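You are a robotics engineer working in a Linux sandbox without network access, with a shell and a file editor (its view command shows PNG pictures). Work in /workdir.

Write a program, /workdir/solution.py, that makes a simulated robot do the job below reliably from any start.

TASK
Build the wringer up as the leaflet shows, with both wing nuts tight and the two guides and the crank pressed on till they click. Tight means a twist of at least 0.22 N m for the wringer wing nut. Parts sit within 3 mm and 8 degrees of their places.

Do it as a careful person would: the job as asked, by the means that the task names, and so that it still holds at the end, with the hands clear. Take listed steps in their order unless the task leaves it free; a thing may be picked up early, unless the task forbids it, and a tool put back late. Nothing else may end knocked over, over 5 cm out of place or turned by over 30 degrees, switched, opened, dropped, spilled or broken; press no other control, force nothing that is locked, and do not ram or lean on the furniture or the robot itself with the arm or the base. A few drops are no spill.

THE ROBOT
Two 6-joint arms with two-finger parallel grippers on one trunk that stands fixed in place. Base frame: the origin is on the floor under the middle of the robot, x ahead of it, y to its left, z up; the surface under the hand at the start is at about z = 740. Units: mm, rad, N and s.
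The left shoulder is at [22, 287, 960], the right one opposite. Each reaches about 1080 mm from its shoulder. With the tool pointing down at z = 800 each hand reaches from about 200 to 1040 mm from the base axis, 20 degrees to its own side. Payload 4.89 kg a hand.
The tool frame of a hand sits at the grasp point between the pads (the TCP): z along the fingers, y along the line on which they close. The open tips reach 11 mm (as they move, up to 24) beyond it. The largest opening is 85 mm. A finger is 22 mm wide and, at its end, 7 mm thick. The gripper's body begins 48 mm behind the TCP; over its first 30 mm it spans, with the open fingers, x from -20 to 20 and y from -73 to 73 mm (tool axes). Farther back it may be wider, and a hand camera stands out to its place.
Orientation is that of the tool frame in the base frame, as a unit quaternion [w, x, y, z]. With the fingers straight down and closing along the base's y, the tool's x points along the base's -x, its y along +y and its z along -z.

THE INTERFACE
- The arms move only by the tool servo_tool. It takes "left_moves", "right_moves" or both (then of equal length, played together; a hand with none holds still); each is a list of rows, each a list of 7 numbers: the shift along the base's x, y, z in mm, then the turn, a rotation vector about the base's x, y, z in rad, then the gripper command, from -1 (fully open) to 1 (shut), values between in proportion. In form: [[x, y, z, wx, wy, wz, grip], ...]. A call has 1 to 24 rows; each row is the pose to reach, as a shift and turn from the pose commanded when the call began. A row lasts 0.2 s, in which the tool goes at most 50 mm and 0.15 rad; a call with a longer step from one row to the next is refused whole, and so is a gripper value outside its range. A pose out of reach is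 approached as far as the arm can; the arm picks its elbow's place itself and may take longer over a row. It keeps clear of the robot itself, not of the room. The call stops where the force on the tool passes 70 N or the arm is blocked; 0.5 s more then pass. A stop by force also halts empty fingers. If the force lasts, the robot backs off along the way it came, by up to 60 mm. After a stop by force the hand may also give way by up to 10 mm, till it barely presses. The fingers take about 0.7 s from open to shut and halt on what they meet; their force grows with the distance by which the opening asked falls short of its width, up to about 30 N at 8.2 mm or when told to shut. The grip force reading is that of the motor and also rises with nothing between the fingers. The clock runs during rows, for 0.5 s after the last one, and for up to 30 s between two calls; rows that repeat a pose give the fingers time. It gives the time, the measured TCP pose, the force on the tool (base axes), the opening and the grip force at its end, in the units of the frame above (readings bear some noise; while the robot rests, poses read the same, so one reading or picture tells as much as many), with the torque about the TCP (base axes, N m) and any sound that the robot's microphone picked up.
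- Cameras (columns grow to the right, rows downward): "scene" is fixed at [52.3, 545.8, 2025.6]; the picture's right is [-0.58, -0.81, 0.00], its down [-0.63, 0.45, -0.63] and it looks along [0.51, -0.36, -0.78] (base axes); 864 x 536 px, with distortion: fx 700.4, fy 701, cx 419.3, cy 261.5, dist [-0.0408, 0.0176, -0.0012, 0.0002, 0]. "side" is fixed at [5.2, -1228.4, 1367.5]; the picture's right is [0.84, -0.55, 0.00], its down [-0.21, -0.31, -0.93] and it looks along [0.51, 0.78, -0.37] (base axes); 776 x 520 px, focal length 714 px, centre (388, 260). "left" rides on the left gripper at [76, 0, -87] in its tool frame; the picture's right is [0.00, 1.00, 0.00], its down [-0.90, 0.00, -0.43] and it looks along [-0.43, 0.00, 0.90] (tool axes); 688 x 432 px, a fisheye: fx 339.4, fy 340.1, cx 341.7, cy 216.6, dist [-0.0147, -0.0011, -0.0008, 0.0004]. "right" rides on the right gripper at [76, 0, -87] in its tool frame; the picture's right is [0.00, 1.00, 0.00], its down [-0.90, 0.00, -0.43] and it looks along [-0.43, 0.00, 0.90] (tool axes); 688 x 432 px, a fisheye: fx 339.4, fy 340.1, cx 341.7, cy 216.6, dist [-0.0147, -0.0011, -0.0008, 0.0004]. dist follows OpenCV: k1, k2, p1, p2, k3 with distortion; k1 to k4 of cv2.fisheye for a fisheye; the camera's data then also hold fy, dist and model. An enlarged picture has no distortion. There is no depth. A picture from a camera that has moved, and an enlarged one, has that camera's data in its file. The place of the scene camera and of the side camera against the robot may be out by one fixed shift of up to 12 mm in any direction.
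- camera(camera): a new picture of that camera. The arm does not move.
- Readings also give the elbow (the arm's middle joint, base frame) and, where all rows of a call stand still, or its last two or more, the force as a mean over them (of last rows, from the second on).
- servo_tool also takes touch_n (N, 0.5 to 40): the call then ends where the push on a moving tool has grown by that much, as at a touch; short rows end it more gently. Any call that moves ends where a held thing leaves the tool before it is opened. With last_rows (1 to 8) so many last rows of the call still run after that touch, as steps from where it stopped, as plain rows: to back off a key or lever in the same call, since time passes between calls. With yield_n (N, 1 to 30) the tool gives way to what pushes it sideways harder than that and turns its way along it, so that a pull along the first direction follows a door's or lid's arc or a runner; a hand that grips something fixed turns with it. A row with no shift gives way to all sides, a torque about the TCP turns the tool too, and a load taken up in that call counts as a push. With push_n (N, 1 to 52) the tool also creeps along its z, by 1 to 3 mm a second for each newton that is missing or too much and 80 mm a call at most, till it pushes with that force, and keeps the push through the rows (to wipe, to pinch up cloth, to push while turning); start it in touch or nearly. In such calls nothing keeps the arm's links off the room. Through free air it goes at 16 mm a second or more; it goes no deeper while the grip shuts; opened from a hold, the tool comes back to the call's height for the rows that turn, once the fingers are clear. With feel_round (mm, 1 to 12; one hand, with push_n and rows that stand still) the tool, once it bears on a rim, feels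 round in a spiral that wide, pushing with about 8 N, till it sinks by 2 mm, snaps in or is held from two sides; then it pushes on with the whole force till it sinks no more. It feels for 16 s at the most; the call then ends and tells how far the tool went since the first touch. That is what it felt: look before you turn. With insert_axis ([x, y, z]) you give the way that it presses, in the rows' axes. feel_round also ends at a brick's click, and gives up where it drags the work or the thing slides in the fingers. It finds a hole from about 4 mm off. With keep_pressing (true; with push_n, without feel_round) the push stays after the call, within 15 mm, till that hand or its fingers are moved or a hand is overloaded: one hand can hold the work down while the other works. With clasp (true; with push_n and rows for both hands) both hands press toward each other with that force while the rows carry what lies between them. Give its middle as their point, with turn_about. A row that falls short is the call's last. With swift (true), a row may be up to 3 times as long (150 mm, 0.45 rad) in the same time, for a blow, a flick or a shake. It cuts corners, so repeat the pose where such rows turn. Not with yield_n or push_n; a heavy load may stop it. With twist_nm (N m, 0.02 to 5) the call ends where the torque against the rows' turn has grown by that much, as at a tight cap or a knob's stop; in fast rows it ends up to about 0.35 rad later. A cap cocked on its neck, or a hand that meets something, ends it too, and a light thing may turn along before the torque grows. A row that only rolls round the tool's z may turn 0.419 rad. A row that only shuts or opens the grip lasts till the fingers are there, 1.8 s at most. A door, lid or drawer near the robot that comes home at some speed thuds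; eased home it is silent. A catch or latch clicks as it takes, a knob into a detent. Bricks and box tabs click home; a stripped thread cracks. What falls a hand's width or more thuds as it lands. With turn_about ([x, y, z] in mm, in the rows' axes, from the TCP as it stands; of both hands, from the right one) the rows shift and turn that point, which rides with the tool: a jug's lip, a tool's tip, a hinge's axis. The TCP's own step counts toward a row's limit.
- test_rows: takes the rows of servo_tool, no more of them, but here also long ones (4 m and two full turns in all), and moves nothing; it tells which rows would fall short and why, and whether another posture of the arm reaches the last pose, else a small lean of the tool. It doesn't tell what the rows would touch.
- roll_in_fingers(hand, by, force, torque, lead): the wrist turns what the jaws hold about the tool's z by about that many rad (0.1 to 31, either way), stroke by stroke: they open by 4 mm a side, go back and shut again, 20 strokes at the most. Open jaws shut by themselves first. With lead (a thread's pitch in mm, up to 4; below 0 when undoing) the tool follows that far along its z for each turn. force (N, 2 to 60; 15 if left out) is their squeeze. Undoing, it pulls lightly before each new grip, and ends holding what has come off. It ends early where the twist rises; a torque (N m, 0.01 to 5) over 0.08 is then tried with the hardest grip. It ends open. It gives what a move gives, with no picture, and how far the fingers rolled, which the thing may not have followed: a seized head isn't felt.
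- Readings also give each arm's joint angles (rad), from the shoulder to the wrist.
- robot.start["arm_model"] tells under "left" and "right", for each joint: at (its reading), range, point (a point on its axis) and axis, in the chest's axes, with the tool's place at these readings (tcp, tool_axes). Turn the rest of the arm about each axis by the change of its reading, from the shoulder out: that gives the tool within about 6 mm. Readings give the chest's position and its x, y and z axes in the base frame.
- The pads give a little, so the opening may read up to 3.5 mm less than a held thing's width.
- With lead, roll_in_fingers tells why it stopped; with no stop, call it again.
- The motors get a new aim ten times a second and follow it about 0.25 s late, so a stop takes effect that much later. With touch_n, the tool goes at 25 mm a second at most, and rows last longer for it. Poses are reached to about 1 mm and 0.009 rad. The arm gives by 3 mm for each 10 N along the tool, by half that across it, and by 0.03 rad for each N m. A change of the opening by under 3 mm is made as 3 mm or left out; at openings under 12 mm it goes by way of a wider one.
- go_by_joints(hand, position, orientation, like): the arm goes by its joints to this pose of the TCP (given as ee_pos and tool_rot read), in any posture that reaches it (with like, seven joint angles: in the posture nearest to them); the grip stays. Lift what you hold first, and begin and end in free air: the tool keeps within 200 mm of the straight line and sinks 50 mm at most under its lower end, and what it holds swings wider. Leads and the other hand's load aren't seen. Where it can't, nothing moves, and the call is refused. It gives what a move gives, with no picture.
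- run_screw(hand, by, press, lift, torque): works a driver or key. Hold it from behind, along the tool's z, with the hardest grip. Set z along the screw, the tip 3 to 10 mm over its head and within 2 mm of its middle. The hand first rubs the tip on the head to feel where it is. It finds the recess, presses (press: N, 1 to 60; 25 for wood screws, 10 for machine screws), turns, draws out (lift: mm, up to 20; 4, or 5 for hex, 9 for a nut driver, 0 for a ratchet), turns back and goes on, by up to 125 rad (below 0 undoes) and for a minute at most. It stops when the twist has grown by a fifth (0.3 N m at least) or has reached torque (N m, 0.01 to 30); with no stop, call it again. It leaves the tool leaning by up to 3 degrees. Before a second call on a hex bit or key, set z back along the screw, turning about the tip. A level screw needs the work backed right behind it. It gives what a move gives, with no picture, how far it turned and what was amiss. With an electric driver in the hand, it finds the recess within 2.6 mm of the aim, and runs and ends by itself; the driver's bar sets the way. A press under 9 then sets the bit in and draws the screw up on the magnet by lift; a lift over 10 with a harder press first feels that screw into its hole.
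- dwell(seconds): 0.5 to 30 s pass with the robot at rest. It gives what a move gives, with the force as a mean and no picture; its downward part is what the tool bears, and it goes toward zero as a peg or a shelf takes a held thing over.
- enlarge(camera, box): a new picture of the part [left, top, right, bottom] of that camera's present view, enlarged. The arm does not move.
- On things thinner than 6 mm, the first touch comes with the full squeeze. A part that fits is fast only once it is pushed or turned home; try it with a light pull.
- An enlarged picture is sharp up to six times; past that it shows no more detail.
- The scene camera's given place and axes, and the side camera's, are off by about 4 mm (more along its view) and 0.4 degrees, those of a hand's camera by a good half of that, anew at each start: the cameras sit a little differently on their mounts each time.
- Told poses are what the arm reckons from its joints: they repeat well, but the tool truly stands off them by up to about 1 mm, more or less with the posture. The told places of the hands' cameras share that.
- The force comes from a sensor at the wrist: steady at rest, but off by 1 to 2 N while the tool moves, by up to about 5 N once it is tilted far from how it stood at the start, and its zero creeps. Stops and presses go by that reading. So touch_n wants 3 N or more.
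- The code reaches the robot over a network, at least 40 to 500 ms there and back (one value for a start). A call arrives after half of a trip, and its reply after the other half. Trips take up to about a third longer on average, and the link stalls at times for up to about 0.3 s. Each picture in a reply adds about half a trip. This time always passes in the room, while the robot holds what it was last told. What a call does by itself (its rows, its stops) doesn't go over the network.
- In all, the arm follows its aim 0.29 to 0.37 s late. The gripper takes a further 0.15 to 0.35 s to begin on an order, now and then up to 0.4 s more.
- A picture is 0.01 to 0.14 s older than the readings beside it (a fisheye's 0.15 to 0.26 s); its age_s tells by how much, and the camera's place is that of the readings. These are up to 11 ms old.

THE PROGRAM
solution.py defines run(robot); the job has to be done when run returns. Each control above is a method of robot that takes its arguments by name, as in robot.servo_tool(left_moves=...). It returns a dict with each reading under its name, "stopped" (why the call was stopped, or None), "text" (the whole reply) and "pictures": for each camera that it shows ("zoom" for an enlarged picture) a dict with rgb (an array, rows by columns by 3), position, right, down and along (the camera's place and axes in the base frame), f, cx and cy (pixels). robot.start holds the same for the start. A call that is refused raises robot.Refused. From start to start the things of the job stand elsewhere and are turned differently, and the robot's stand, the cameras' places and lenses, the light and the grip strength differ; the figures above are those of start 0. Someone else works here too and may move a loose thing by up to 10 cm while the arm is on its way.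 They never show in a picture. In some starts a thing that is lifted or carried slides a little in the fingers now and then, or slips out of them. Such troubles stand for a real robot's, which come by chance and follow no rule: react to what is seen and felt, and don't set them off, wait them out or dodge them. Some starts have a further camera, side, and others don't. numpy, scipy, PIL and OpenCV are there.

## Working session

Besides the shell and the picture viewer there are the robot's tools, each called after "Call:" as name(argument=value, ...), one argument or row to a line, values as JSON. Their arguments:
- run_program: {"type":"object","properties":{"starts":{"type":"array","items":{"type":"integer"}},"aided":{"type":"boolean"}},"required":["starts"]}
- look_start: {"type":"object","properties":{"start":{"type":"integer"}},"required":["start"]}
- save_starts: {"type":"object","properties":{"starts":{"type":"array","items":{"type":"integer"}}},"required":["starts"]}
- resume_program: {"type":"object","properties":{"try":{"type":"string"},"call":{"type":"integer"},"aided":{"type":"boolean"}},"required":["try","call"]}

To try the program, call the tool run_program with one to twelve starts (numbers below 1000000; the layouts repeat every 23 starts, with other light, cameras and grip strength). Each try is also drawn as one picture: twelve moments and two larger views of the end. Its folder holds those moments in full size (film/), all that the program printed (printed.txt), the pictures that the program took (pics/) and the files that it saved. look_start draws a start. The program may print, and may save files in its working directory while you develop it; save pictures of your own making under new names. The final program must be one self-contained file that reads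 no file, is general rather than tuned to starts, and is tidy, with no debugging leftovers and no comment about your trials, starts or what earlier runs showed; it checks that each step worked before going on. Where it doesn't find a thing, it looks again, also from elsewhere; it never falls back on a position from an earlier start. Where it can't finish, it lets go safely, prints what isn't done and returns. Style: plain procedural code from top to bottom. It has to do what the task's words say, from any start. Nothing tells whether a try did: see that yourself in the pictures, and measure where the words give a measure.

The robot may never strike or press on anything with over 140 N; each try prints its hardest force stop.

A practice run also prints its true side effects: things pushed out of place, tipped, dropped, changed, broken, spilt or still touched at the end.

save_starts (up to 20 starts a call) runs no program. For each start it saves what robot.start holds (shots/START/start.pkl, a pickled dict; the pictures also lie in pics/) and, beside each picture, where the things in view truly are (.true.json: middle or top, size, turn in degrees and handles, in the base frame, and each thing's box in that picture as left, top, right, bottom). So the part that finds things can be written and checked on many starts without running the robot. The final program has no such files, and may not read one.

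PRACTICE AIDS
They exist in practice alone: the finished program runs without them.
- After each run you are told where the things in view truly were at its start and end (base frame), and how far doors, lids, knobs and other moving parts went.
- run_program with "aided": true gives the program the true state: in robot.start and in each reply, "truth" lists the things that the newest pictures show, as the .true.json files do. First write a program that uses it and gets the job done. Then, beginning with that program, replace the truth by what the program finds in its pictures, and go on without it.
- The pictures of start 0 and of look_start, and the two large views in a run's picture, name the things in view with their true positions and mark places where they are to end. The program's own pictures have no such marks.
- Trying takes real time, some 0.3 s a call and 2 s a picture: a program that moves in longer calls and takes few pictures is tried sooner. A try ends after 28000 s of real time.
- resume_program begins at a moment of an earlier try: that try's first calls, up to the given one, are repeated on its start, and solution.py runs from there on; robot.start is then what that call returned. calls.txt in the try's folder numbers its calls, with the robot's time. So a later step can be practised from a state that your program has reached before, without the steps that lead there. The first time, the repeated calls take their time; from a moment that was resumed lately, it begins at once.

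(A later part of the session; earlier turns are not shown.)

View /workdir/runs/045_start215/film.png

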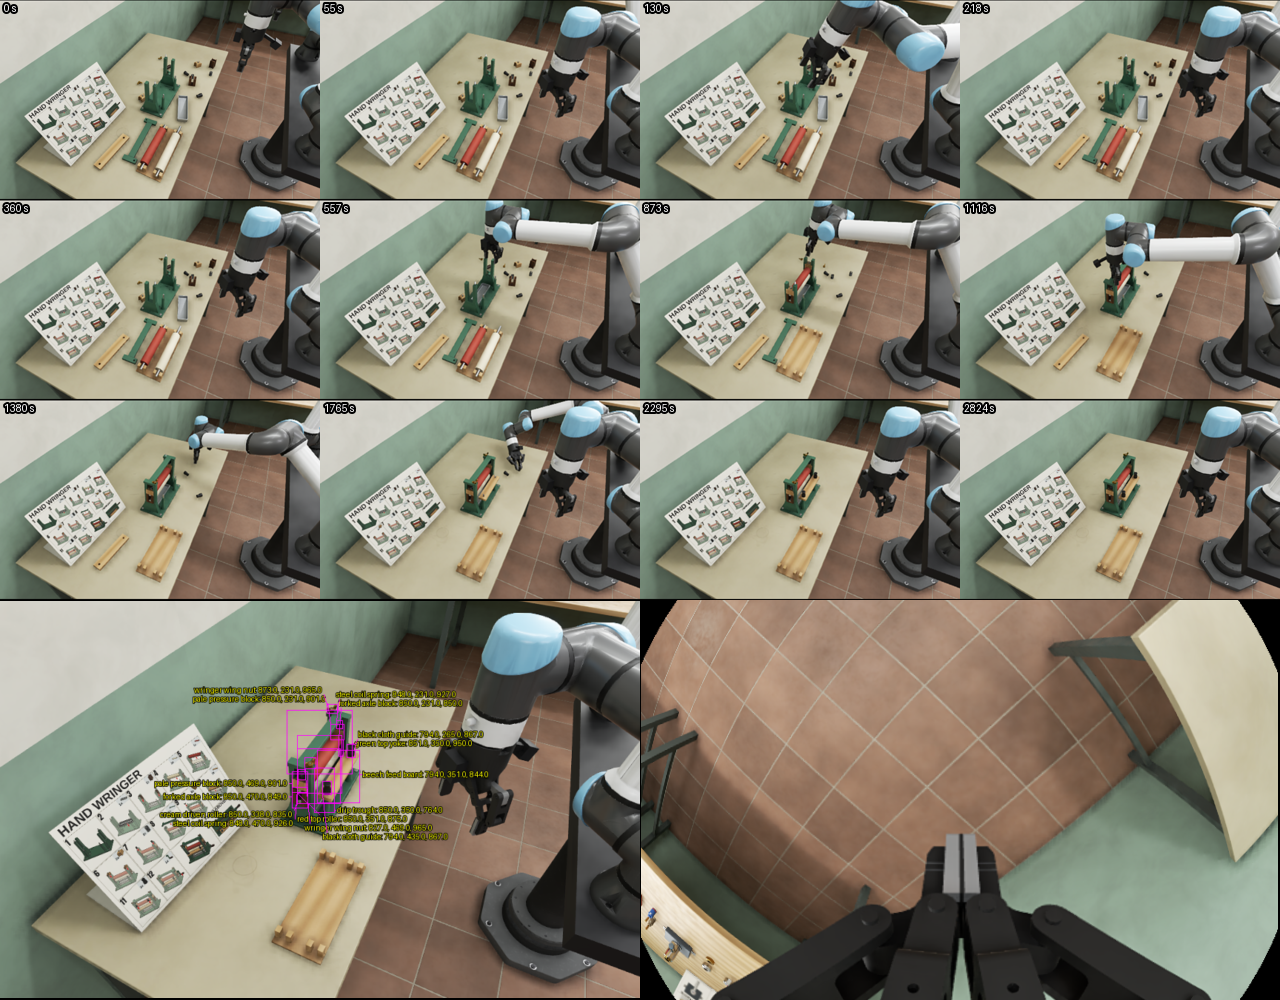

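```bash
cd /workdir; cat dev/src/02_shapes.py dev/src/06_survey.py
```

```text
# ---------------------------------------------------------------- shapes

TABLE, GREEN, WOOD, BROWN, BLACK, BRASS, STEEL, RED, CREAM, SHINY = range(10)
SIDES = (1, -1)

# The frame's axes: origin on the table between the uprights, x away from the feed board,
# y along the rollers and away from the crank.
BASE_TOP, SLOT_FLOOR, POST_TOP, STUD_TOP = 12, 81, 203.5, 225.5
UPRIGHT_Y, STUD_X = 119, 23
PIN_X, PIN_Y, PIN_FOOT, PIN_TOP = -56, 85, 98.7, 123
AXLE_Z, AXLE_END = 95, 160


def box(x0, x1, y0, y1, z0, z1, bevel=0):
    lo, hi = np.minimum([x0, y0, z0], [x1, y1, z1]), np.maximum([x0, y0, z0], [x1, y1, z1])
    signs = np.array(list(product(SIDES, repeat=3)))
    return np.vstack([(lo + hi) / 2 + signs * ((hi - lo) / 2 - bevel * (1 - e)) for e in np.eye(3)])


def lathe(profile, x=0, y=0):
    """A round body along z, from pairs of radius and height."""
    a = np.arange(28) * 2 * np.pi / 28
    return np.vstack([np.c_[x + r * np.cos(a), y + r * np.sin(a), z + 0 * a] for r, z in profile])


def shape(*bodies):
    """A shape of convex bodies (colour, corners), with points strewn along their edges and within them.

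    Shiny bodies mirror what is round them, so they aren't looked for in pictures.
    """
    corners = np.vstack([points for _, points in bodies])
    lo, hi = corners.min(0), corners.max(0)
    spacing = np.clip(norm(hi - lo) / 70, 1, 3)
    planes, hulls, rows = [], [], []
    for k, (colour, points) in enumerate(bodies):
        hull = ConvexHull(points)
        planes.append(np.unique(hull.equations.round(5), axis=0))
        hulls.append(points[hull.vertices])
        for i, neighbours in enumerate(hull.neighbors):
            for j in neighbours[neighbours > i]:
                n1, n2 = hull.equations[[i, j], :3]
                if n1 @ n2 < 0.99999:
                    a, b = points[np.intersect1d(hull.simplices[i], hull.simplices[j])]
                    count = max(1, int(norm(b - a) / spacing))
                    rows += [np.r_[a + (b - a) * (m + 0.5) / count, unit(b - a), n1, n2, colour, k]
                             for m in range(count)]
    rows = np.array(rows)
    for k, p in enumerate(planes):
        rows = rows[(rows[:, 13] == k) | ((rows[:, :3] @ p[:, :3].T + p[:, 3]).max(1) > 0.05)]
    grid = lo + (hi - lo) * np.array(list(product(np.linspace(0.05, 0.95, 10), repeat=3)))
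    within = [((grid @ p[:, :3].T + p[:, 3]).max(1) < -0.5) & (colour != SHINY) for p, (colour, _) in zip(planes, bodies)]
    sparse = rows[np.unique(rows[:, :3] // (3 * spacing), axis=0, return_index=True)[1], :3]
    return Record(planes=planes, hulls=hulls, colours=[colour for colour, _ in bodies],
                  bounds=[(hull.min(0), hull.max(0)) for hull in hulls], balls=np.c_[sparse, np.zeros(len(sparse))],
                  corners=np.vstack(hulls), extent=(lo, hi), middle=(lo + hi) / 2, radius=norm(hi - lo) / 2,
                  points=rows[:, :3], along=rows[:, 3:6], face1=rows[:, 6:9], face2=rows[:, 9:12],
                  colour=rows[:, 12].astype(int), inner=[grid[mask] for mask in within])


def frame_shape():
    bodies = [(GREEN, box(-74.8, 59.4, -144.5, 144.5, 0, BASE_TOP, 2.55))]
    for s in SIDES:
        y0, y1 = s * UPRIGHT_Y - 10.9, s * UPRIGHT_Y + 10.9
        foot = np.vstack([box(-47.7, 47.7, y0, y1, 11, 11), box(-31, 31, y0, y1, SLOT_FLOOR, SLOT_FLOOR)])
        bodies += [(GREEN, box(k * 15.15, k * 30.85, y0, y1, SLOT_FLOOR - 1, POST_TOP, 0.5)) for k in SIDES]
        bodies += [
            (GREEN, foot),
            (GREEN, lathe([(8, BASE_TOP), (8, PIN_FOOT)], PIN_X, s * PIN_Y)),
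            (STEEL, lathe([(4, PIN_FOOT), (4, PIN_TOP - 1), (3, PIN_TOP)], PIN_X, s * PIN_Y)),
            (STEEL, lathe([(3, POST_TOP), (3, STUD_TOP - 1), (2, STUD_TOP)], -s * STUD_X, s * UPRIGHT_Y))]
    return shape(*bodies)


def flanges(colour, height):
    return [(colour, box(k * 11.8, k * 15.68, s * 14.2, s * 21.33, 0, height)) for k in SIDES for s in SIDES]


def roller_shape(colour, end):
    return shape((colour, lathe([(19, -102), (20, -101), (20, 101), (19, 102)])),
                 (STEEL, lathe([(5, -133), (6, -132), (6, -102)])),
                 (STEEL, lathe([(6, 102), (6, end - 1), (5, end)])))


def wing(side):
    outline = [(7, 2.5), (11.6, 3.6), (16.8, 10.4), (16.8, 15.4), (13.8, 18.8), (10.6, 17.8), (6.5, 9.7)]
    return BRASS, np.array([[side * x, y, z] for x, z in outline for y in (-1.6, 1.6)])


def trough_corners(*heights):
    outline = [(89.8, 22.2), (89.1, 24.7), (87.3, 26.5), (84.8, 27.2)]
    return np.array([[k * x, s * y, z] for x, y in outline for k in SIDES for s in SIDES for z in heights])


SHAPES = {
    "frame": frame_shape(),
    "trough": shape((SHINY, trough_corners(0, 21.8)), (STEEL, trough_corners(22, 23.8))),
    "axle block": shape((BROWN, box(-15.68, 15.68, -14.2, 14.2, 0, 7)), *flanges(BROWN, 57),
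                        *[(BROWN, box(-15.68, 15.68, s * 7, s * 14.2, 7, 57)) for s in SIDES]),
    "cream roller": roller_shape(CREAM, AXLE_END),
    "red roller": roller_shape(RED, 133),
    "pressure block": shape((WOOD, box(-15.68, 15.68, -14.2, 14.2, 0, 29.4)), *flanges(WOOD, 29.4),
                            (SHINY, lathe([(5, 29.4), (5, 39), (3.5, 41.1)]))),
    "spring": shape((BLACK, lathe([(8.45, 0.6), (9.45, 1.8), (9.45, 30.5), (8.45, 31.7)]))),
    "yoke": shape((GREEN, box(-107.2, 107.2, -14.4, 14.4, 0, 12, 0.5)),
                  *[(GREEN, box(s * 107.2, s * 130.9, -33.9, 33.9, 0, 12, 0.5)) for s in SIDES]),
    "wing nut": shape((BRASS, lathe([(7.8, 0), (7.3, 9.5)])), wing(1), wing(-1)),
    "wings": shape((BRASS, lathe([(11.6, 3.6), (16.8, 10.4), (16.8, 15.4), (13.8, 18.8)]))),
    "feed board": shape((WOOD, box(-103, 103, -21, 21, 0, 12, 0.5))),
    "guide": shape((BLACK, lathe([(10.8, 0), (10.8, 13.1), (8.25, 20)])),
                   (BLACK, lathe([(8.25, 20), (8.05, 25)])),
                   (BLACK, lathe([(8.05, 25), (9.45, 30), (9.75, 31.8), (8.5, 32.8)]))),
    "crank": shape((GREEN, lathe([(11.85, 0), (11.85, 24), (10.4, 26)])),
                   (GREEN, box(0, 72.2, -6.85, 6.85, 17.45, 24.8)),
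                   (BROWN, lathe([(5.5, 24.8), (8.8, 32), (12.2, 68.2), (8.4, 78.9), (6.4, 79.9)], 64.9))),
    "leaflet": shape((STEEL, apply(turn("y", 30), box(0, 3, -211, 211, 0, 301)))),
    "rack": shape((WOOD, box(-61, 61, -139, 139, 0, 4)),
                  *[(WOOD, box(x - 6.6, x + 6.6, s * 107, s * 122, 4, 36)) for x in (-50.4, -23.6, 23.6, 50.4) for s in SIDES]),
    "pad": shape((BLACK, np.array([[s * x, y, z] for s in SIDES for y in (0.05, 6.7) for x, z in
                                   [(11, -38), (11, -5.3), (10.65, -3.5), (9.6, -1.95), (8.1, -0.9), (6.25, -0.55)]]))),
    "finger": shape((BLACK, np.vstack([box(-7.5, 7.5, 7, 11.5, -30, -4), box(-9, 9, 7, 15, -50, -38)])),
                    (BLACK, np.vstack([box(-20, 20, 1, 32, -55, -40), box(-20, 20, -12, 40, -75, -75)]))),
    "palm": shape((BLACK, box(-22, 22, -40, 40, -90, -54))),
}


def thing(kind, T, views=()):
    """A thing at a pose. One that is in none of its rests keeps the pictures that show how it lies.

    Its trust tells how much the pose counts against what a later picture suggests.
    """
    return Record(kind=kind, pose=T, views=list(views), trust=-0.15 if kind == "wing nut" else 0.08,
                  sure=True, fitted=False, judged=False, needs_room=False)


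def middle(item):
    return apply(item.pose, SHAPES[item.kind].middle)


def small(item):
    return SHAPES[item.kind].radius < 45


def apart(kind, A, B):
    """How far the corners of a part at A lie from those at B, at the most."""
    return norm(apply(A, SHAPES[kind].corners) - apply(B, SHAPES[kind].corners), axis=1).max()


def tip(opening):
    """How far the finger tips reach beyond the TCP."""
    return np.sqrt(57.5 ** 2 - (opening / 2 - 5.7) ** 2) - 33


def finger_poses(opening):
    return [turn("z", a) @ shift(0, opening / 2, tip(opening)) for a in (0, 180)]


def rests(kind, *ways):
    """The ways in which a thing lies on the table: (pose, yaws that look different, how unlikely)."""
    form, found = SHAPES[kind], []
    for T, span, doubt in ways:
        x, y, _ = apply(T, form.middle)
        T = shift(-x, -y, T[2, 3] - apply(T, form.corners)[:, 2].min()) @ T
        found.append((T, np.arange(-span / 2, span / 2, 4 if form.radius > 80 else 10), doubt))
    return found


UPRIGHT, DOWN, ON_SIDE, HANDLE_UP = np.eye(4), turn("y", 180), turn("x", 90), turn("y", 16.1)
RESTS = {kind: rests(kind, *ways) for kind, ways in {
    "frame": [(UPRIGHT, 96, 0)],
    "leaflet": [(UPRIGHT, 96, 0)],
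    "trough": [(UPRIGHT, 180, 0)],
    "axle block": [(UPRIGHT, 180, 0), (ON_SIDE, 360, 0.05), (turn("y", 90), 360, 0.05), (turn("x", 180), 180, 0.08)],
    "cream roller": [(ON_SIDE, 360, 0.01), (shift(z=6) @ ON_SIDE, 360, 0)],
    "red roller": [(ON_SIDE, 180, 0.01), (shift(z=6) @ ON_SIDE, 180, 0)],
    "pressure block": [(UPRIGHT, 180, 0), (ON_SIDE, 360, 0.05), (turn("y", 90), 360, 0.05),
                       (turn("x", 146.7), 360, 0.08), (turn("y", 136), 360, 0.08)],
    "spring": [(UPRIGHT, 1, 0), (ON_SIDE, 180, 0.05)],
    "yoke": [(UPRIGHT, 180, 0), (ON_SIDE, 360, 0.055), (turn("x", 180), 180, 0.08)],
    "wing nut": [(UPRIGHT, 180, 0), (ON_SIDE, 360, 0.03), *[(ON_SIDE @ turn("z", s * 19), 360, 0.06) for s in SIDES],
                 (turn("x", 121), 360, 0.06)],
    "feed board": [(UPRIGHT, 180, 0)],
    "guide": [(UPRIGHT, 1, 0), (turn("x", 93.5), 360, 0), (turn("x", 180), 1, 0.05)],
    "crank": [(turn("y", 1.7) @ turn("x", s * 85.7), 360, 0) for s in SIDES] + [(HANDLE_UP, 360, 0.01)],
}.items()}
ROUND = [turn("z", a) for a in range(0, 360, 15)]
SYMMETRIES = {kind: [UPRIGHT, turn("z", 180)] for kind in RESTS} | {
    "cream roller": ROUND, "red roller": ROUND + [T @ DOWN for T in ROUND], "guide": ROUND,
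    "spring": ROUND + [T @ shift(z=31.5) @ DOWN for T in ROUND], "crank": [UPRIGHT]}

# How far a thing may be off a guess, in shifts and turns, if it rests on the table, sits in its seat, or neither.
ON_TABLE, SEATED, ANYHOW = (8, 8, 0.02, 0.0003, 0.0003, 0.2), (1, 1, 2, 0.01, 0.01, 0.01), (8, 8, 8, 0.2, 0.2, 0.2)

world = Record()


def nearest_alike(kind, T, near):
    """Of the poses in which a part is as at T, the one nearest to another."""
    T = min(T @ SYMMETRIES[kind], key=lambda S: apart(kind, S, near))
    return T @ turn("z", np.degrees(between(UPRIGHT, inv(T) @ near)[5])) if len(SYMMETRIES[kind]) > 2 else T


def settled(kind, T):
    """For each of a part's rests, the nearest pose to T in which it lies so, and how unlikely that is."""
    found = []
    for rest, _, doubt in RESTS[kind]:
        S = max(T @ SYMMETRIES[kind], key=lambda S: S[2, :3] @ rest[2, :3])
        up = S[:3, :3] @ rest[2, :3]
        tipping = motion([0, 0, 0, *unit(np.cross(up, (0, 0, 1))) * np.arccos(up[2].clip(-1, 1))])
        x, y, _ = apply(S, SHAPES[kind].middle) - apply(tipping @ pose(S[:3, :3]), SHAPES[kind].middle)
        found.append((shift(x, y, world.table_z + rest[2, 3]) @ tipping @ pose(S[:3, :3]) @ inv(S) @ T, doubt))
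    return sorted(found, key=lambda entry: norm(between(T, entry[0])[3:]))


# ---------------------------------------------------------------- finding things

COUNTS = {"trough": 1, "axle block": 2, "cream roller": 1, "red roller": 1, "pressure block": 2, "spring": 2,
          "yoke": 1, "wing nut": 2, "feed board": 1, "guide": 2, "crank": 1}

LOOK_ALIKE = ["spring", "guide"]

# A colour, what a patch of it may be, and the least and the largest area of such a patch.
CLUES = [(RED, ["red roller"], 1500, 2e4), (CREAM, ["cream roller", "trough"], 1500, 3e4),
         (GREEN, ["yoke"], 1500, 2e4), (GREEN, ["crank"], 300, 4000),
         (WOOD, ["feed board"], 1500, 2e4), (WOOD, ["pressure block"], 300, 5000), (BROWN, ["axle block"], 400, 7000),
         (BRASS, ["wing nut"], 60, 1200), (BLACK, LOOK_ALIKE, 120, 2000), (STEEL, ["trough"], 1500, 3e4)]


def snap(arm, item=None, margin=12):
    """A picture from the hand's camera: a wide one, or one enlarged round a thing."""
    centre, half = np.array([arm.lens.size[0] / 2, 0]), 0.45 * arm.lens.size[1]
    if item:
        points = apply(item.pose, SHAPES[item.kind].corners)[:, None] + margin * np.vstack([np.eye(3), -np.eye(3)])
        seen = apply(inv(arm.tool @ arm.mount), points.reshape(-1, 3))
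        angle = np.arctan2(norm(seen[:, :2], axis=1), seen[:, 2])
        uv = (arm.lens.centre + arm.lens.f * angle[:, None] * unit(seen[:, :2])).clip(0, arm.lens.size)
        centre, half = (uv.min(0) + uv.max(0)) / 2, np.clip(np.ptp(uv, axis=0).max() / 2, 50, arm.lens.size[1] / 2)
    centre = centre.clip(half, arm.lens.size - half)
    reply = note(world.robot.enlarge(camera=arm.name, box=[int(v) for v in (*(centre - half), *(centre + half))]))
    return picture(arm, reply["pictures"]["zoom"])


def carried(arm):
    return thing(arm.load.kind, arm.tool @ arm.load.grip)


def besides(item=None):
    """All things but this one, with what the hands carry."""
    return [other for other in world.things if other is not item] + [carried(arm) for arm in world.arms if arm.load]


def forget(item):
    world.things = [other for other in world.things if other is not item]
    world.last_seen = middle(item)


def loose(kind=None):
    return [item for item in world.things if item.kind in HOLDS and not item.fitted and kind in (None, item.kind)]


def lacks(kind):
    return sum(item.kind == kind for item in besides()) < COUNTS[kind]


def missing():
    return [kind for kind in HOLDS if lacks(kind)]


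def lookouts(height=560):
    """Arms with poses from which their cameras see the whole depth of the table."""
    return [(arm, raised(arm, shift(635, arm.side * y, world.table_z + height) @ turn("y", -12) @ DOWN, 0))
            for arm in world.arms for y in (140, 480, 820)]


def views_of(arm, aim, distance, level):
    """Poses from which the hand's camera sees a point from different sides."""
    heading = np.degrees(np.arctan2(*(aim - arm.base)[1::-1]))
    return [raised(arm, shift(*aim) @ turn("z", heading) @ turn("y", -pitch) @ turn("x", sway) @ turn("z", roll)
                   @ DOWN @ shift(25, 0, -distance), level)
            for pitch, sway, roll in ((50, 0, -135), (15, -25, -80), (0, 0, 0), (15, 25, 80), (50, 0, 135))]


def frame_views(arm):
    return views_of(arm, apply(world.frame.pose, (0, 0, 90)), 285, OVER_ALL)


def find_table(views):
    """The corners of the table top."""
    grid = np.dstack([*np.mgrid[300:1500:5, -1400:1400:5], np.full((240, 560), world.table_z)])
    plain = np.zeros(grid.shape[:2], np.uint8)
    for pic in views:
        like = likeness(pic.tint, TABLE).astype(np.float32) * ~blind_mask(pic, [])
        plain |= cv2.remap(like, pixels(pic, grid).astype(np.float32), None, cv2.INTER_LINEAR) > 0.5
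    _, labels, stats, _ = cv2.connectedComponentsWithStats(cv2.morphologyEx(plain, cv2.MORPH_OPEN, np.ones((7, 7))))
    top = grid[(labels > 0) & (stats[labels, cv2.CC_STAT_AREA] > 1000)][:, :2]
    return np.percentile(top, (0.2, 99.8), axis=0)


def find_large(kind, colour, views):
    """The best match for a large thing in the wide views."""
    found = [recognise(pic, [kind], uv, SHAPES[kind].radius, world.things)
             for pic in views for _, uv in patches(pic, colour, blind_mask(pic, world.things), 12000)[:2]]
    score, item = best_of(*found)
    return item if score > 0.4 else None


def calibrate(frame, views):
    """How a hand camera truly sits, and the frame's pose, from views of the frame."""
    sightings = [(pic, "frame", lambda x, pic=pic, k=12 + 6 * k:
                  inv(pic.told @ motion(x[:6] + x[k:k + 6])) @ frame.pose @ motion(x[6:12]),
                  hand_things(pic.tool, pic.opening)) for k, pic in enumerate(views)]
    spread = [3] * 3 + [0.004] * 3 + [10, 10, 0.1, 0.0005, 0.0005, 0.05] + ([0.3] * 3 + [0.0005] * 3) * len(views)
    x, agree = adjust(sightings, spread, (8, 5, 4, 3, 2, 1, 0.6, 0.4))
    return motion(x[:6]), frame.pose @ motion(x[6:12]), agree


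def look_alikes(kind):
    return LOOK_ALIKE if kind in LOOK_ALIKE else [kind]


def unclear(item, reason):
    """The setback after which a thing has to be studied."""
    item.sure = False
    return Setback(reason)


def measure(arm, item):
    """Measures a loose thing anew."""
    kind, pic, others = item.kind, snap(arm, item, 20), besides(item)
    if colour_match(pic, item, others)[0] < 0.25:
        return
    views = item.views[-3:] + [pic]
    T, agree = refine(views, item, others, ANYHOW if item.views else ON_TABLE, (6, 4, 3, 2, 1.2, 0.7, 0.5))
    found = thing(kind, T, views if item.views else ())
    score = (agree + colour_match(pic, found, others)[1]) / 2 + (item.trust if apart(kind, T, item.pose) < 4 else -0.15)
    if score < 0.8:
        score, found = best_of((score, found), recognise(pic, look_alikes(kind), pixels(pic, middle(item)), 25, others))
    if score < 0.65 or found.kind != kind:
        raise unclear(item, f"the {kind} is not clearly seen where it was")
    item.pose, item.views = nearest_alike(kind, right_way_round([pic], kind, found.pose), item.pose), found.views


def add_rack():
    """Notes the rack, which stands under the two rollers."""
    rollers = loose("red roller") + loose("cream roller")
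    if len(rollers) == 2 and not any(item.kind == "rack" for item in world.things):
        (x0, y0), (x1, y1) = (roller.pose[:2, 3] for roller in rollers)
        yaw = np.degrees(np.arctan2(y1 - y0, x1 - x0))
        world.things.append(thing("rack", shift((x0 + x1) / 2, (y0 + y1) / 2, world.table_z) @ turn("z", yaw)))


def look_around(arm, least_score=0.66):
    """Forgets loose things that are gone from the camera's view, and adds missing ones that are in it. Gives the picture."""
    pic = snap(arm)
    for item in loose():
        share, match = colour_match(pic, item, besides(item))
        if share > 0.6 and match < 0.35:
            forget(item)
    for colour, kinds, least, most in CLUES:
        for area, uv in patches(pic, colour, explained(pic, colour, besides()), least)[:8] if any(map(lacks, kinds)) else ():
            if area > most or not any(map(lacks, kinds)) or covered(pic, loose())[int(uv[1]), int(uv[0])]:
                continue
            spot, radius = on_level(pic, uv, world.table_z + 12)[0], SHAPES[kinds[0]].radius
            close = snap(arm, thing("wing nut", shift(*spot)), 1.4 * radius)
            score, item = recognise(close, kinds, pixels(close, spot), max(15, 0.7 * radius), besides())
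            if score > least_score and lacks(item.kind) and over_table(middle(item)):
                item.sure = score > 0.87 and not world.surveyed
                world.things.append(item)
                add_rack()
                if item.kind == "cream roller":
                    item.pose = right_way_round([snap(arm, item, 35)], item.kind, item.pose)
    return pic


def locate(pics, kind, centre, reach, guesses=()):
    """The part of a kind that pictures from several sides show near a point, however it lies, with its score.

    A part is more likely to rest on the table or to sit in its seat, where little of it may show.
    """
    low = np.maximum(centre - reach, (*world.table[0], world.table_z))
    high = np.minimum(centre + reach, (*world.table[1], world.table_z + OVER_ALL))
    others = besides()
    found = [weighed(pics, kind, T, others, ANYHOW) for T in [*guesses, *any_poses(pics, kind, low, high, others)]]
    for T in [*guesses, best_of(*found)[1].pose] if found else ():
        for rest, doubt in settled(kind, T)[:2]:
            score, item = weighed(pics, kind, rest, others, ON_TABLE)
            found.append((score + 0.08 - doubt / 2, item))
    for job in world.jobs:
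        if job.kind == kind and not job.part and abs(job.seat[:3, 3] - centre).max() < reach + SHAPES[kind].radius:
            score, item = weighed(pics, kind, job.seat, others, SEATED)
            found.append((0.4 + 0.65 * score, item))
    return best_of(*found)


def study(item):
    """Looks at a thing from several sides, and notes anew what it is and how it lies, if it is there at all."""
    arm = min(world.arms, key=lambda arm: norm(middle(item) - arm.base))
    centre, radius, pics = middle(item), SHAPES[item.kind].radius, []
    item.sure = True
    for view in np.roll(views_of(arm, centre, 150 + radius, 150), -1, 0):
        view = raised(arm, view, clear_levels(arm, [view], [25])[0])
        if strain(arm, view) < np.inf and sum(colour_match(pic, item, besides(item))[0] for pic in pics) < 2.4:
            travel(arm, view, 85)
            pics.append(snap(arm, item, 40))
    forget(item)
    score, found = best_of(*[locate(pics, kind, centre, radius + 30, [item.pose]) for kind in look_alikes(item.kind) if pics])
    if score > 0.62 and lacks(found.kind):
        found.pose, found.trust = right_way_round(pics, found.kind, found.pose), 0.3
        world.things.append(found)


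def study_unsure():
    for item in loose():
        if not item.sure:
            study(item)


def search(least_score=0.66, reach=250):
    """Looks for what is missing, first where a thing was last seen and then from elsewhere."""
    views = [(arm, T) for arm, T in lookouts() if world.table[0, 1] - 100 < T[1, 3] < world.table[1, 1] + 100]
    centre, pics = np.r_[world.last_seen[:2], world.table_z], []
    views.sort(key=lambda view: abs(view[1][1, 3] - centre[1]))
    for arm, T in views + [(arm, T) for arm in world.arms for T in frame_views(arm)]:
        travel(arm, T, 85)
        pics.append(look_around(arm, least_score))
        study_unsure()
        for kind in missing() if world.surveyed and len(pics) % 2 == 0 else ():
            score, item = locate(pics[-4:], kind, centre, reach)
            if score > least_score:
                world.things.append(item)
                study(item)
        if not missing():
            break
    world.unfound = missing()


def find_frame(height):
    """Finds the table, the frame and the leaflet from that height, and how the hand cameras truly sit."""
    world.things, views = [], []
    for arm, T in lookouts(height):
        travel(arm, T)
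        views.append(snap(arm))
    world.table = find_table(views)
    world.frame = find_large("frame", GREEN, views)
    if not world.frame:
        raise Setback("the frame is not in sight")
    world.things.append(world.frame)
    world.things += filter(None, [find_large("leaflet", STEEL, views)])
    for arm in world.arms[::-1]:
        views = []
        for T in frame_views(arm):
            travel(arm, T)
            views.append(snap(arm, world.frame))
        arm.camera_error, arm.frame, agree = calibrate(world.frame, views)
        if agree < 0.4:
            raise Setback("the frame is not clearly seen")
        world.frame.pose = arm.frame
    world.frame.pose = nudged(world.arms[0].frame, between(world.arms[0].frame, world.arms[1].frame) / 2)


def survey():
    """Finds the frame and the parts. Tells whether the work can begin."""
    for height in (560, 490, 620):
        try:
            find_frame(height)
            world.last_seen = apply(world.frame.pose, (0, 400, 0))
            search()
            world.surveyed = True
            break
        except Setback as setback:
            print(setback)
    return world.surveyed
```

```bash
cd /workdir; cat dev/src/10_run.py; cat dev/dry.py; awk '$1>=740 && $1<=880 {printf "%s:%s:%s ", $1,$2,substr($4,1,3)}' runs/045_start215/calls.txt
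```

```text
# ---------------------------------------------------------------- the job

def begin(robot):
    world.robot, world.surveyed, world.clicked = robot, False, False
    world.things, world.jobs, world.tried, world.knocks, world.spare_moves = [], [], [], 0, 30
    world.table_z, world.table, world.last_seen = 740, np.array([[500, -1400], [1150, 1400]]), np.zeros(3)
    world.arms = [Record(name=name, side=side, jaws=-1.0, load=None, parked=False, table_tint=None, camera_error=np.eye(4),
                         base=np.add(robot.start["chest position"], robot.start["arm_model"][name]["point"][0]))
                  for name, side in (("left", 1), ("right", -1))]
    note(robot.start)
    for arm in world.arms:
        shot = robot.start["pictures"][arm.name]
        arm.aim = arm.tool
        arm.mount = inv(arm.tool) @ camera_pose(shot)
        arm.lens = Record(f=shot["f"], centre=np.array([shot["cx"], shot["cy"]]), size=np.array(shot["rgb"].shape[1::-1]))


def last_job(item):
    return [job for job in world.jobs if job.kind == item.kind][-1]


def rescue(item):
    """Takes a part as it comes and puts it on a free spot, if there is a way."""
    step = plan_rescue(item)
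    if step:
        pick(item, step)
        put(step.arm, step.goal)
    return bool(step)


def advance(item, job, early=False):
    """Brings a part one step nearer to its seat, if there is a way. With early, it stays on the table."""
    if item.views and small(item) and rescue(item):
        return True
    cost = access(item, besides(item))
    step = plan(item, job, early) if cost < np.inf else None
    push = plan_shove(item) if cost > 9 or not step else None
    if push and (not step or push.cost + 4 < cost):
        shove(item, push)
    elif step:
        pick(item, step)
        if step.last:
            fit(step.arm, job, step.goal)
        else:
            put(step.arm, step.goal)
    return bool(push or step) or rescue(item)


def fetch(item):
    """Takes a step toward raking in a part that is out of reach, if there is a way."""
    for board in loose("feed board") if item.kind != "feed board" else ():
        step, stroke = plan_rake(item, board)
        if step:
            pick(board, step)
            if step.last:
                rake(step.arm, item, step.goal, stroke)
            else:
                put(step.arm, step.goal)
            return True
    return False


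def free_hemmed_in():
    """Moves a loose part that would be much harder to take when its turn comes. Tells whether there was one."""
    for item in loose() if world.spare_moves else ():
        if not item.judged:
            later = np.inf if item.views and small(item) else access(item, built_before(last_job(item)))
            if later == np.inf or later > 3 and later > access(item, besides(item)) + 2:
                world.spare_moves -= 1
                if advance(item, last_job(item), True) or later == np.inf and fetch(item):
                    return True
            item.judged = True
    return False


def clear_around(item):
    """Moves the nearest loose part well away from a thing. Tells whether there was one."""
    item.needs_room = True
    near = [(gap(other, [item], 100), other) for other in loose() if other is not item and "roller" not in other.kind]
    return any(room < 100 and advance(other, last_job(other), True) for room, other in sorted(near, key=lambda entry: entry[0]))


def take_stock(job):
    """Puts back what a hand still holds, and looks for what is missing. A part may have fallen into its seat."""
    for arm in world.arms:
        if arm.load:
            put_back(arm)
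    study_unsure()
    if missing() not in ([], world.unfound):
        search()
    if not job.part and not loose(job.kind):
        search(0.5, 1500)
    for item in loose(job.kind):
        if not job.part and at_seat(job, item.pose):
            forget(item)
            note_seated(job.arm or min(world.arms, key=lambda arm: norm(arm.base - job.seat[:3, 3])), job, item.pose)
    if not job.part and job.arm and lacks(job.kind):
        print(f"the {job.kind} was felt to go in and is seen nowhere else")
        note_seated(job.arm, job, job.left_at)
    elif not job.part:
        job.arm = None


def work_at(job):
    """Takes the next step of a job."""
    take_stock(job)
    if job.part:
        secure(job)
    elif not free_hemmed_in():
        parts = sorted(loose(job.kind), key=lambda item: access(item, besides(item)))
        if not (any(advance(item, job) for item in parts) or any(map(clear_around, parts)) or any(map(fetch, parts))):
            for item in parts:
                forget(item)
            raise DeadEnd(f"no {job.kind} can be got at")


def do(job):
    """Works at a job till it is done or has gone wrong too often."""
    world.tried, world.knocks, world.clicked, dead_ends = [], 0, False, 0
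    for _ in range(30):
        try:
            work_at(job)
        except (Setback, world.robot.Refused, cv2.error, ValueError) as setback:
            print(setback)
            dead_ends += isinstance(setback, DeadEnd)
        if job.done or dead_ends > 2 or world.knocks > 4:
            break
    return job.done


def leave():
    """Lets go of what is held, and takes both hands clear."""
    for arm in world.arms * 3:
        try:
            if arm.load:
                put_back(arm)
            park(arm)
        except (Setback, world.robot.Refused) as setback:
            print(setback)


def run(robot):
    begin(robot)
    if survey():
        world.jobs = list_jobs()
        for job in world.jobs:
            if not do(job):
                print("not done:", ", ".join(job.kind for job in world.jobs if not job.done))
                break
    else:
        print("not done: anything, since the wringer's frame was not found")
    leave()
# kinematic dry run with mocked vision: dry.py LAYOUT [fault rate]
import sys
exec(open('tl.py').read());exec(open('p1.py').read().split("if __name__")[0].replace('from tl import *',''))
rng=np.random.default_rng(int(sys.argv[3]) if len(sys.argv)>3 else 0);P=float(sys.argv[2]) if len(sys.argv)>2 else 0
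fault=lambda:rng.random()<P
M=Record(width=0,gone=[],n=0,pressing=0)
class Fake:
    class Refused(Exception): pass
    start=pickle.load(open('/workdir/shots/0/start.pkl','rb'))
    def reply(s,text='',stopped=None):
        r=dict(text=text,stopped=stopped);M.n+=1
        for a in world.arms:
            q=Rotation.from_matrix(a.tool[:3,:3]).as_quat();r|={a.name+'_ee_pos':a.tool[:3,3],a.name+'_tool_rot':np.roll(q,1),a.name+'_opening':a.opening,a.name+'_ft_force':[0,0,0],a.name+'_ft_torque':[0,0,0]}
        return r
    def servo_tool(s,left_moves=None,right_moves=None,**k):
        arm=world.arms[left_moves is None];rows=np.array(left_moves or right_moves);d=np.diff(np.vstack([np.zeros(7),rows]),axis=0)
        assert len(rows)<=24 and norm(d[:,:3],axis=1).max()<50,rows
        arm.tool=nudged(arm.tool,rows[-1,:6]);arm.opening=max(42.5*(1-rows[-1,6]),M.width if arm.opening>2 else 0)
        if 42.5*(1-rows[-1,6])>M.width and len(rows)==1 and not rows[0,:3].any(): M.width=0;arm.opening=42.5*(1-rows[-1,6])
        if np.hypot(*posture(arm,arm.tool)[1:3])>817: print('  OVERREACH',posture(arm,arm.tool))
        if arm.load and rng.random()<P/10: arm.opening=M.width=0;M.gone.append(thing(arm.load.kind,shift(z=-2.5)@arm.load.source))
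        f=sys._getframe(3).f_code.co_name
        return s.reply('heard: snap' if f=='press' and len(rows)==1 and not fault() else '')
    def roll_in_fingers(s,**k): return s.reply('fingers rolled: 36.0\nstopped: torque asked for','the twist at the wrist rose to the torque asked for')|{'fingers rolled':36}
def snap(*a): return None
def look_around(*a): world.things+=M.gone;M.gone=[]
def locate(pics,kind,c,r,guesses=()): return (.9,thing(kind,guesses[0])) if guesses else (0,None)
def colour_match(*a): return 1,1
def look_alikes(k): return [k]
def measure(arm,it):
    if fault(): raise unclear(it,'gone')
def measure_load(arm,strict=True):
    if fault(): raise Setback('bad load')
def sight_frame(arm): return UPRIGHT
def take_over(arm,item,step): forget(item);arm.load=Record(kind=item.kind,grip=inv(step.hold.tool),hold=step.hold,shut=arm.opening,source=shift(z=2.5)@item.pose@step.grasp@inv(step.hold.tool))
_pick,_shove,_thread=pick,shove,start_thread
def pick(it,s):
    print('ROUGH'*s.rough+'pick',it.kind,round(s.cost,1),s.last,end='');global come_down;c=come_down
    def come_down(*a): c(*a);M.width=s.hold.width
    try: _pick(it,s)
    finally: come_down=c
def shove(it,s): print('shove',it.kind);_shove(it,s);M.gone.append(thing(it.kind,shift(*s.stroke)@it.pose))
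_rake=rake
def rake(arm,it,goal,stroke): print('rake',it.kind,middle(it).round(),stroke.round());_rake(arm,it,goal,stroke);M.gone.append(thing(it.kind,shift(*stroke)@it.pose))
def start_thread(arm,job,goal): bring(arm,[backed(job,goal,2)]);return True
def right_way_round(pics,k,T): return T
def survey(): setup(int(sys.argv[1]));[setattr(t,'pose',t.pose@MARKS[t.kind][0]) for t in world.things if t.kind in os.environ.get('FLIP','').split(',')];world.surveyed=True;[setattr(a,'frame',world.frame.pose) for a in world.arms];world.unfound=[];return True
def in_seat(arm,job): return bool(job.part) and not fault()
_press=press
def press(job): return _press(job) or not fault()
_route=route
def route(arm,goal):
    t0=time.time();w=_route(arm,goal);M.cpu=getattr(M,'cpu',0)+time.time()-t0
    if arm.load:
        P=np.array([[*(T@arm.load.grip)[:2,3],apply(T@arm.load.grip,SHAPES[arm.load.kind].corners)[:,2].min()-740] for T in [arm.tool]+w]);d=norm(np.diff(P,axis=0),axis=1);hi=P[1:,2]>110
        M.__dict__.setdefault('paths',[]).append((arm.load.kind,P,[thing(t.kind,t.pose) for t in world.things]))
        print('     from',P[0,:2].round(),'to',P[-1,:2].round(),'high mm',round(d[hi].sum()),round(d[(P[1:,2]+P[:-1,2])>380].sum()),'of',round(d.sum()),'min x high',P[1:,0][hi].min(initial=9999).round(),'top',P[:,2].max().round(),'rows',len(w),'room',round(room_along(arm,[nudged(A,between(A,B)*s) for A,B in zip(w[1:],w[2:]) for s in (0,.25,.5,.75)] or w,arm.opening,world.things,arm.load),1))
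    return w
if 'run' in globals(): run(Fake())
else:
    begin(Fake());survey();world.jobs=list_jobs()
    for job in world.jobs: assert do(job)
print(M.n,'calls',M.cpu)

if os.environ.get('DRAW'):
    ims=[];fy=world.frame.pose[1,3]
    cols={GREEN:(0,140,0),WOOD:(60,150,220),BROWN:(30,50,110),BLACK:(0,0,0),BRASS:(0,180,200),STEEL:(150,150,150),RED:(0,0,220),CREAM:(170,210,220),SHINY:(150,150,150)}
    px=lambda P:np.c_[(fy+560-P[:,1])/3,(1150-P[:,0])/3]
    for kind,P,its in M.paths:
        im=np.full((192,390,3),255,np.uint8)
        for it in its:
            for c,h in zip(SHAPES[it.kind].colours,SHAPES[it.kind].hulls): cv2.fillConvexPoly(im,(cv2.convexHull(px(apply(it.pose,h)).astype(np.float32))[:,0]*16).astype(np.int32),cols[c],16,4)
        for a,b,z in zip(px(P)[:-1],px(P)[1:],P[1:,2]): cv2.line(im,tuple(a.astype(int)),tuple(b.astype(int)),(255,0,0) if z<75 else (255,0,255) if z<170 else (0,0,255),2)
        cv2.putText(im,kind,(5,15),0,.5,(0,0,0),1);cv2.rectangle(im,(0,0),(389,191),0,1);ims.append(im)
    mont(ims,'../pics/m1.png',4,390)
740:2082.7:ser 741:2083.2:enl 742:2085.3:ser 743:2087.0:ser 744:2091.5:ser 745:2092.1:enl 746:2092.8:enl 747:2098.2:ser 748:2098.6:enl 749:2100.5:ser 750:2102.4:ser 751:2103.0:enl 752:2104.8:ser 753:2110.5:ser 754:2114.4:ser 755:2114.8:enl 756:2115.7:enl 757:2119.1:ser 758:2120.9:ser 759:2123.0:ser 760:2123.6:enl 761:2129.6:ser 762:2130.2:enl 763:2131.0:enl 764:2136.5:ser 765:2136.9:enl 766:2143.1:ser 767:2146.3:ser 768:2152.0:ser 769:2154.0:ser 770:2154.5:enl 771:2159.7:ser 772:2160.1:enl 773:2165.3:ser 774:2165.8:enl 775:2173.8:ser 776:2177.9:ser 777:2184.3:ser 778:2187.5:ser 779:2188.1:enl 780:2188.9:enl 781:2194.3:ser 782:2194.8:enl 783:2196.4:ser 784:2199.1:ser 785:2199.6:enl 786:2201.4:ser 787:2207.1:ser 788:2212.6:ser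 789:2214.2:ser 790:2214.7:enl 791:2215.6:enl 792:2217.2:ser 793:2219.3:ser 794:2221.0:ser 795:2222.7:ser 796:2223.2:enl 797:2225.6:ser 798:2227.0:ser 799:2228.9:ser 800:2232.7:ser 801:2238.3:ser 802:2239.5:ser 803:2245.2:ser 804:2247.1:ser 805:2252.0:ser 806:2253.9:ser 807:2255.8:ser 808:2257.6:ser 809:2258.9:ser 810:2260.1:ser 811:2261.4:ser 812:2263.3:ser 813:2268.7:ser 814:2273.3:ser 815:2278.8:ser 816:2284.4:ser 817:2289.9:ser 818:2295.4:ser 819:2300.8:ser 820:2306.3:ser 821:2311.8:ser 822:2315.3:ser 823:2320.9:ser 824:2326.4:ser 825:2331.8:ser 826:2337.2:ser 827:2342.8:ser 828:2348.2:ser 829:2352.1:ser 830:2352.6:enl 831:2358.5:ser 832:2364.0:ser 833:2369.5:ser 834:2374.9:ser 835:2376.2:ser 836:2376.8:enl 837:2382.7:ser 838:2388.1:ser 839:2393.6:ser 840:2397.8:ser 841:2398.3:enl 842:2404.1:ser 843:2409.7:ser 844:2415.1:ser 845:2417.9:ser 846:2418.4:enl 847:2423.8:ser 848:2429.3:ser 849:2434.8:ser 850:2440.3:ser 851:2445.8:ser 852:2448.2:ser 853:2453.8:ser 854:2459.4:ser 855:2464.8:ser 856:2470.4:ser 857:2475.9:ser 858:2481.4:ser 859:2487.0:ser 860:2492.5:ser 861:2494.8:ser 862:2500.4:ser 863:2501.9:ser 864:2507.4:ser 865:2509.9:ser 866:2514.2:ser 867:2516.0:ser 868:2517.9:ser 869:2519.8:ser 870:2521.1:ser 871:2522.3:ser 872:2523.6:ser 873:2524.8:ser 874:2526.1:ser 875:2528.2:ser 876:2533.7:ser 877:2538.5:ser 878:2544.1:ser 879:2549.6:ser 880:2555.1:ser 
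```

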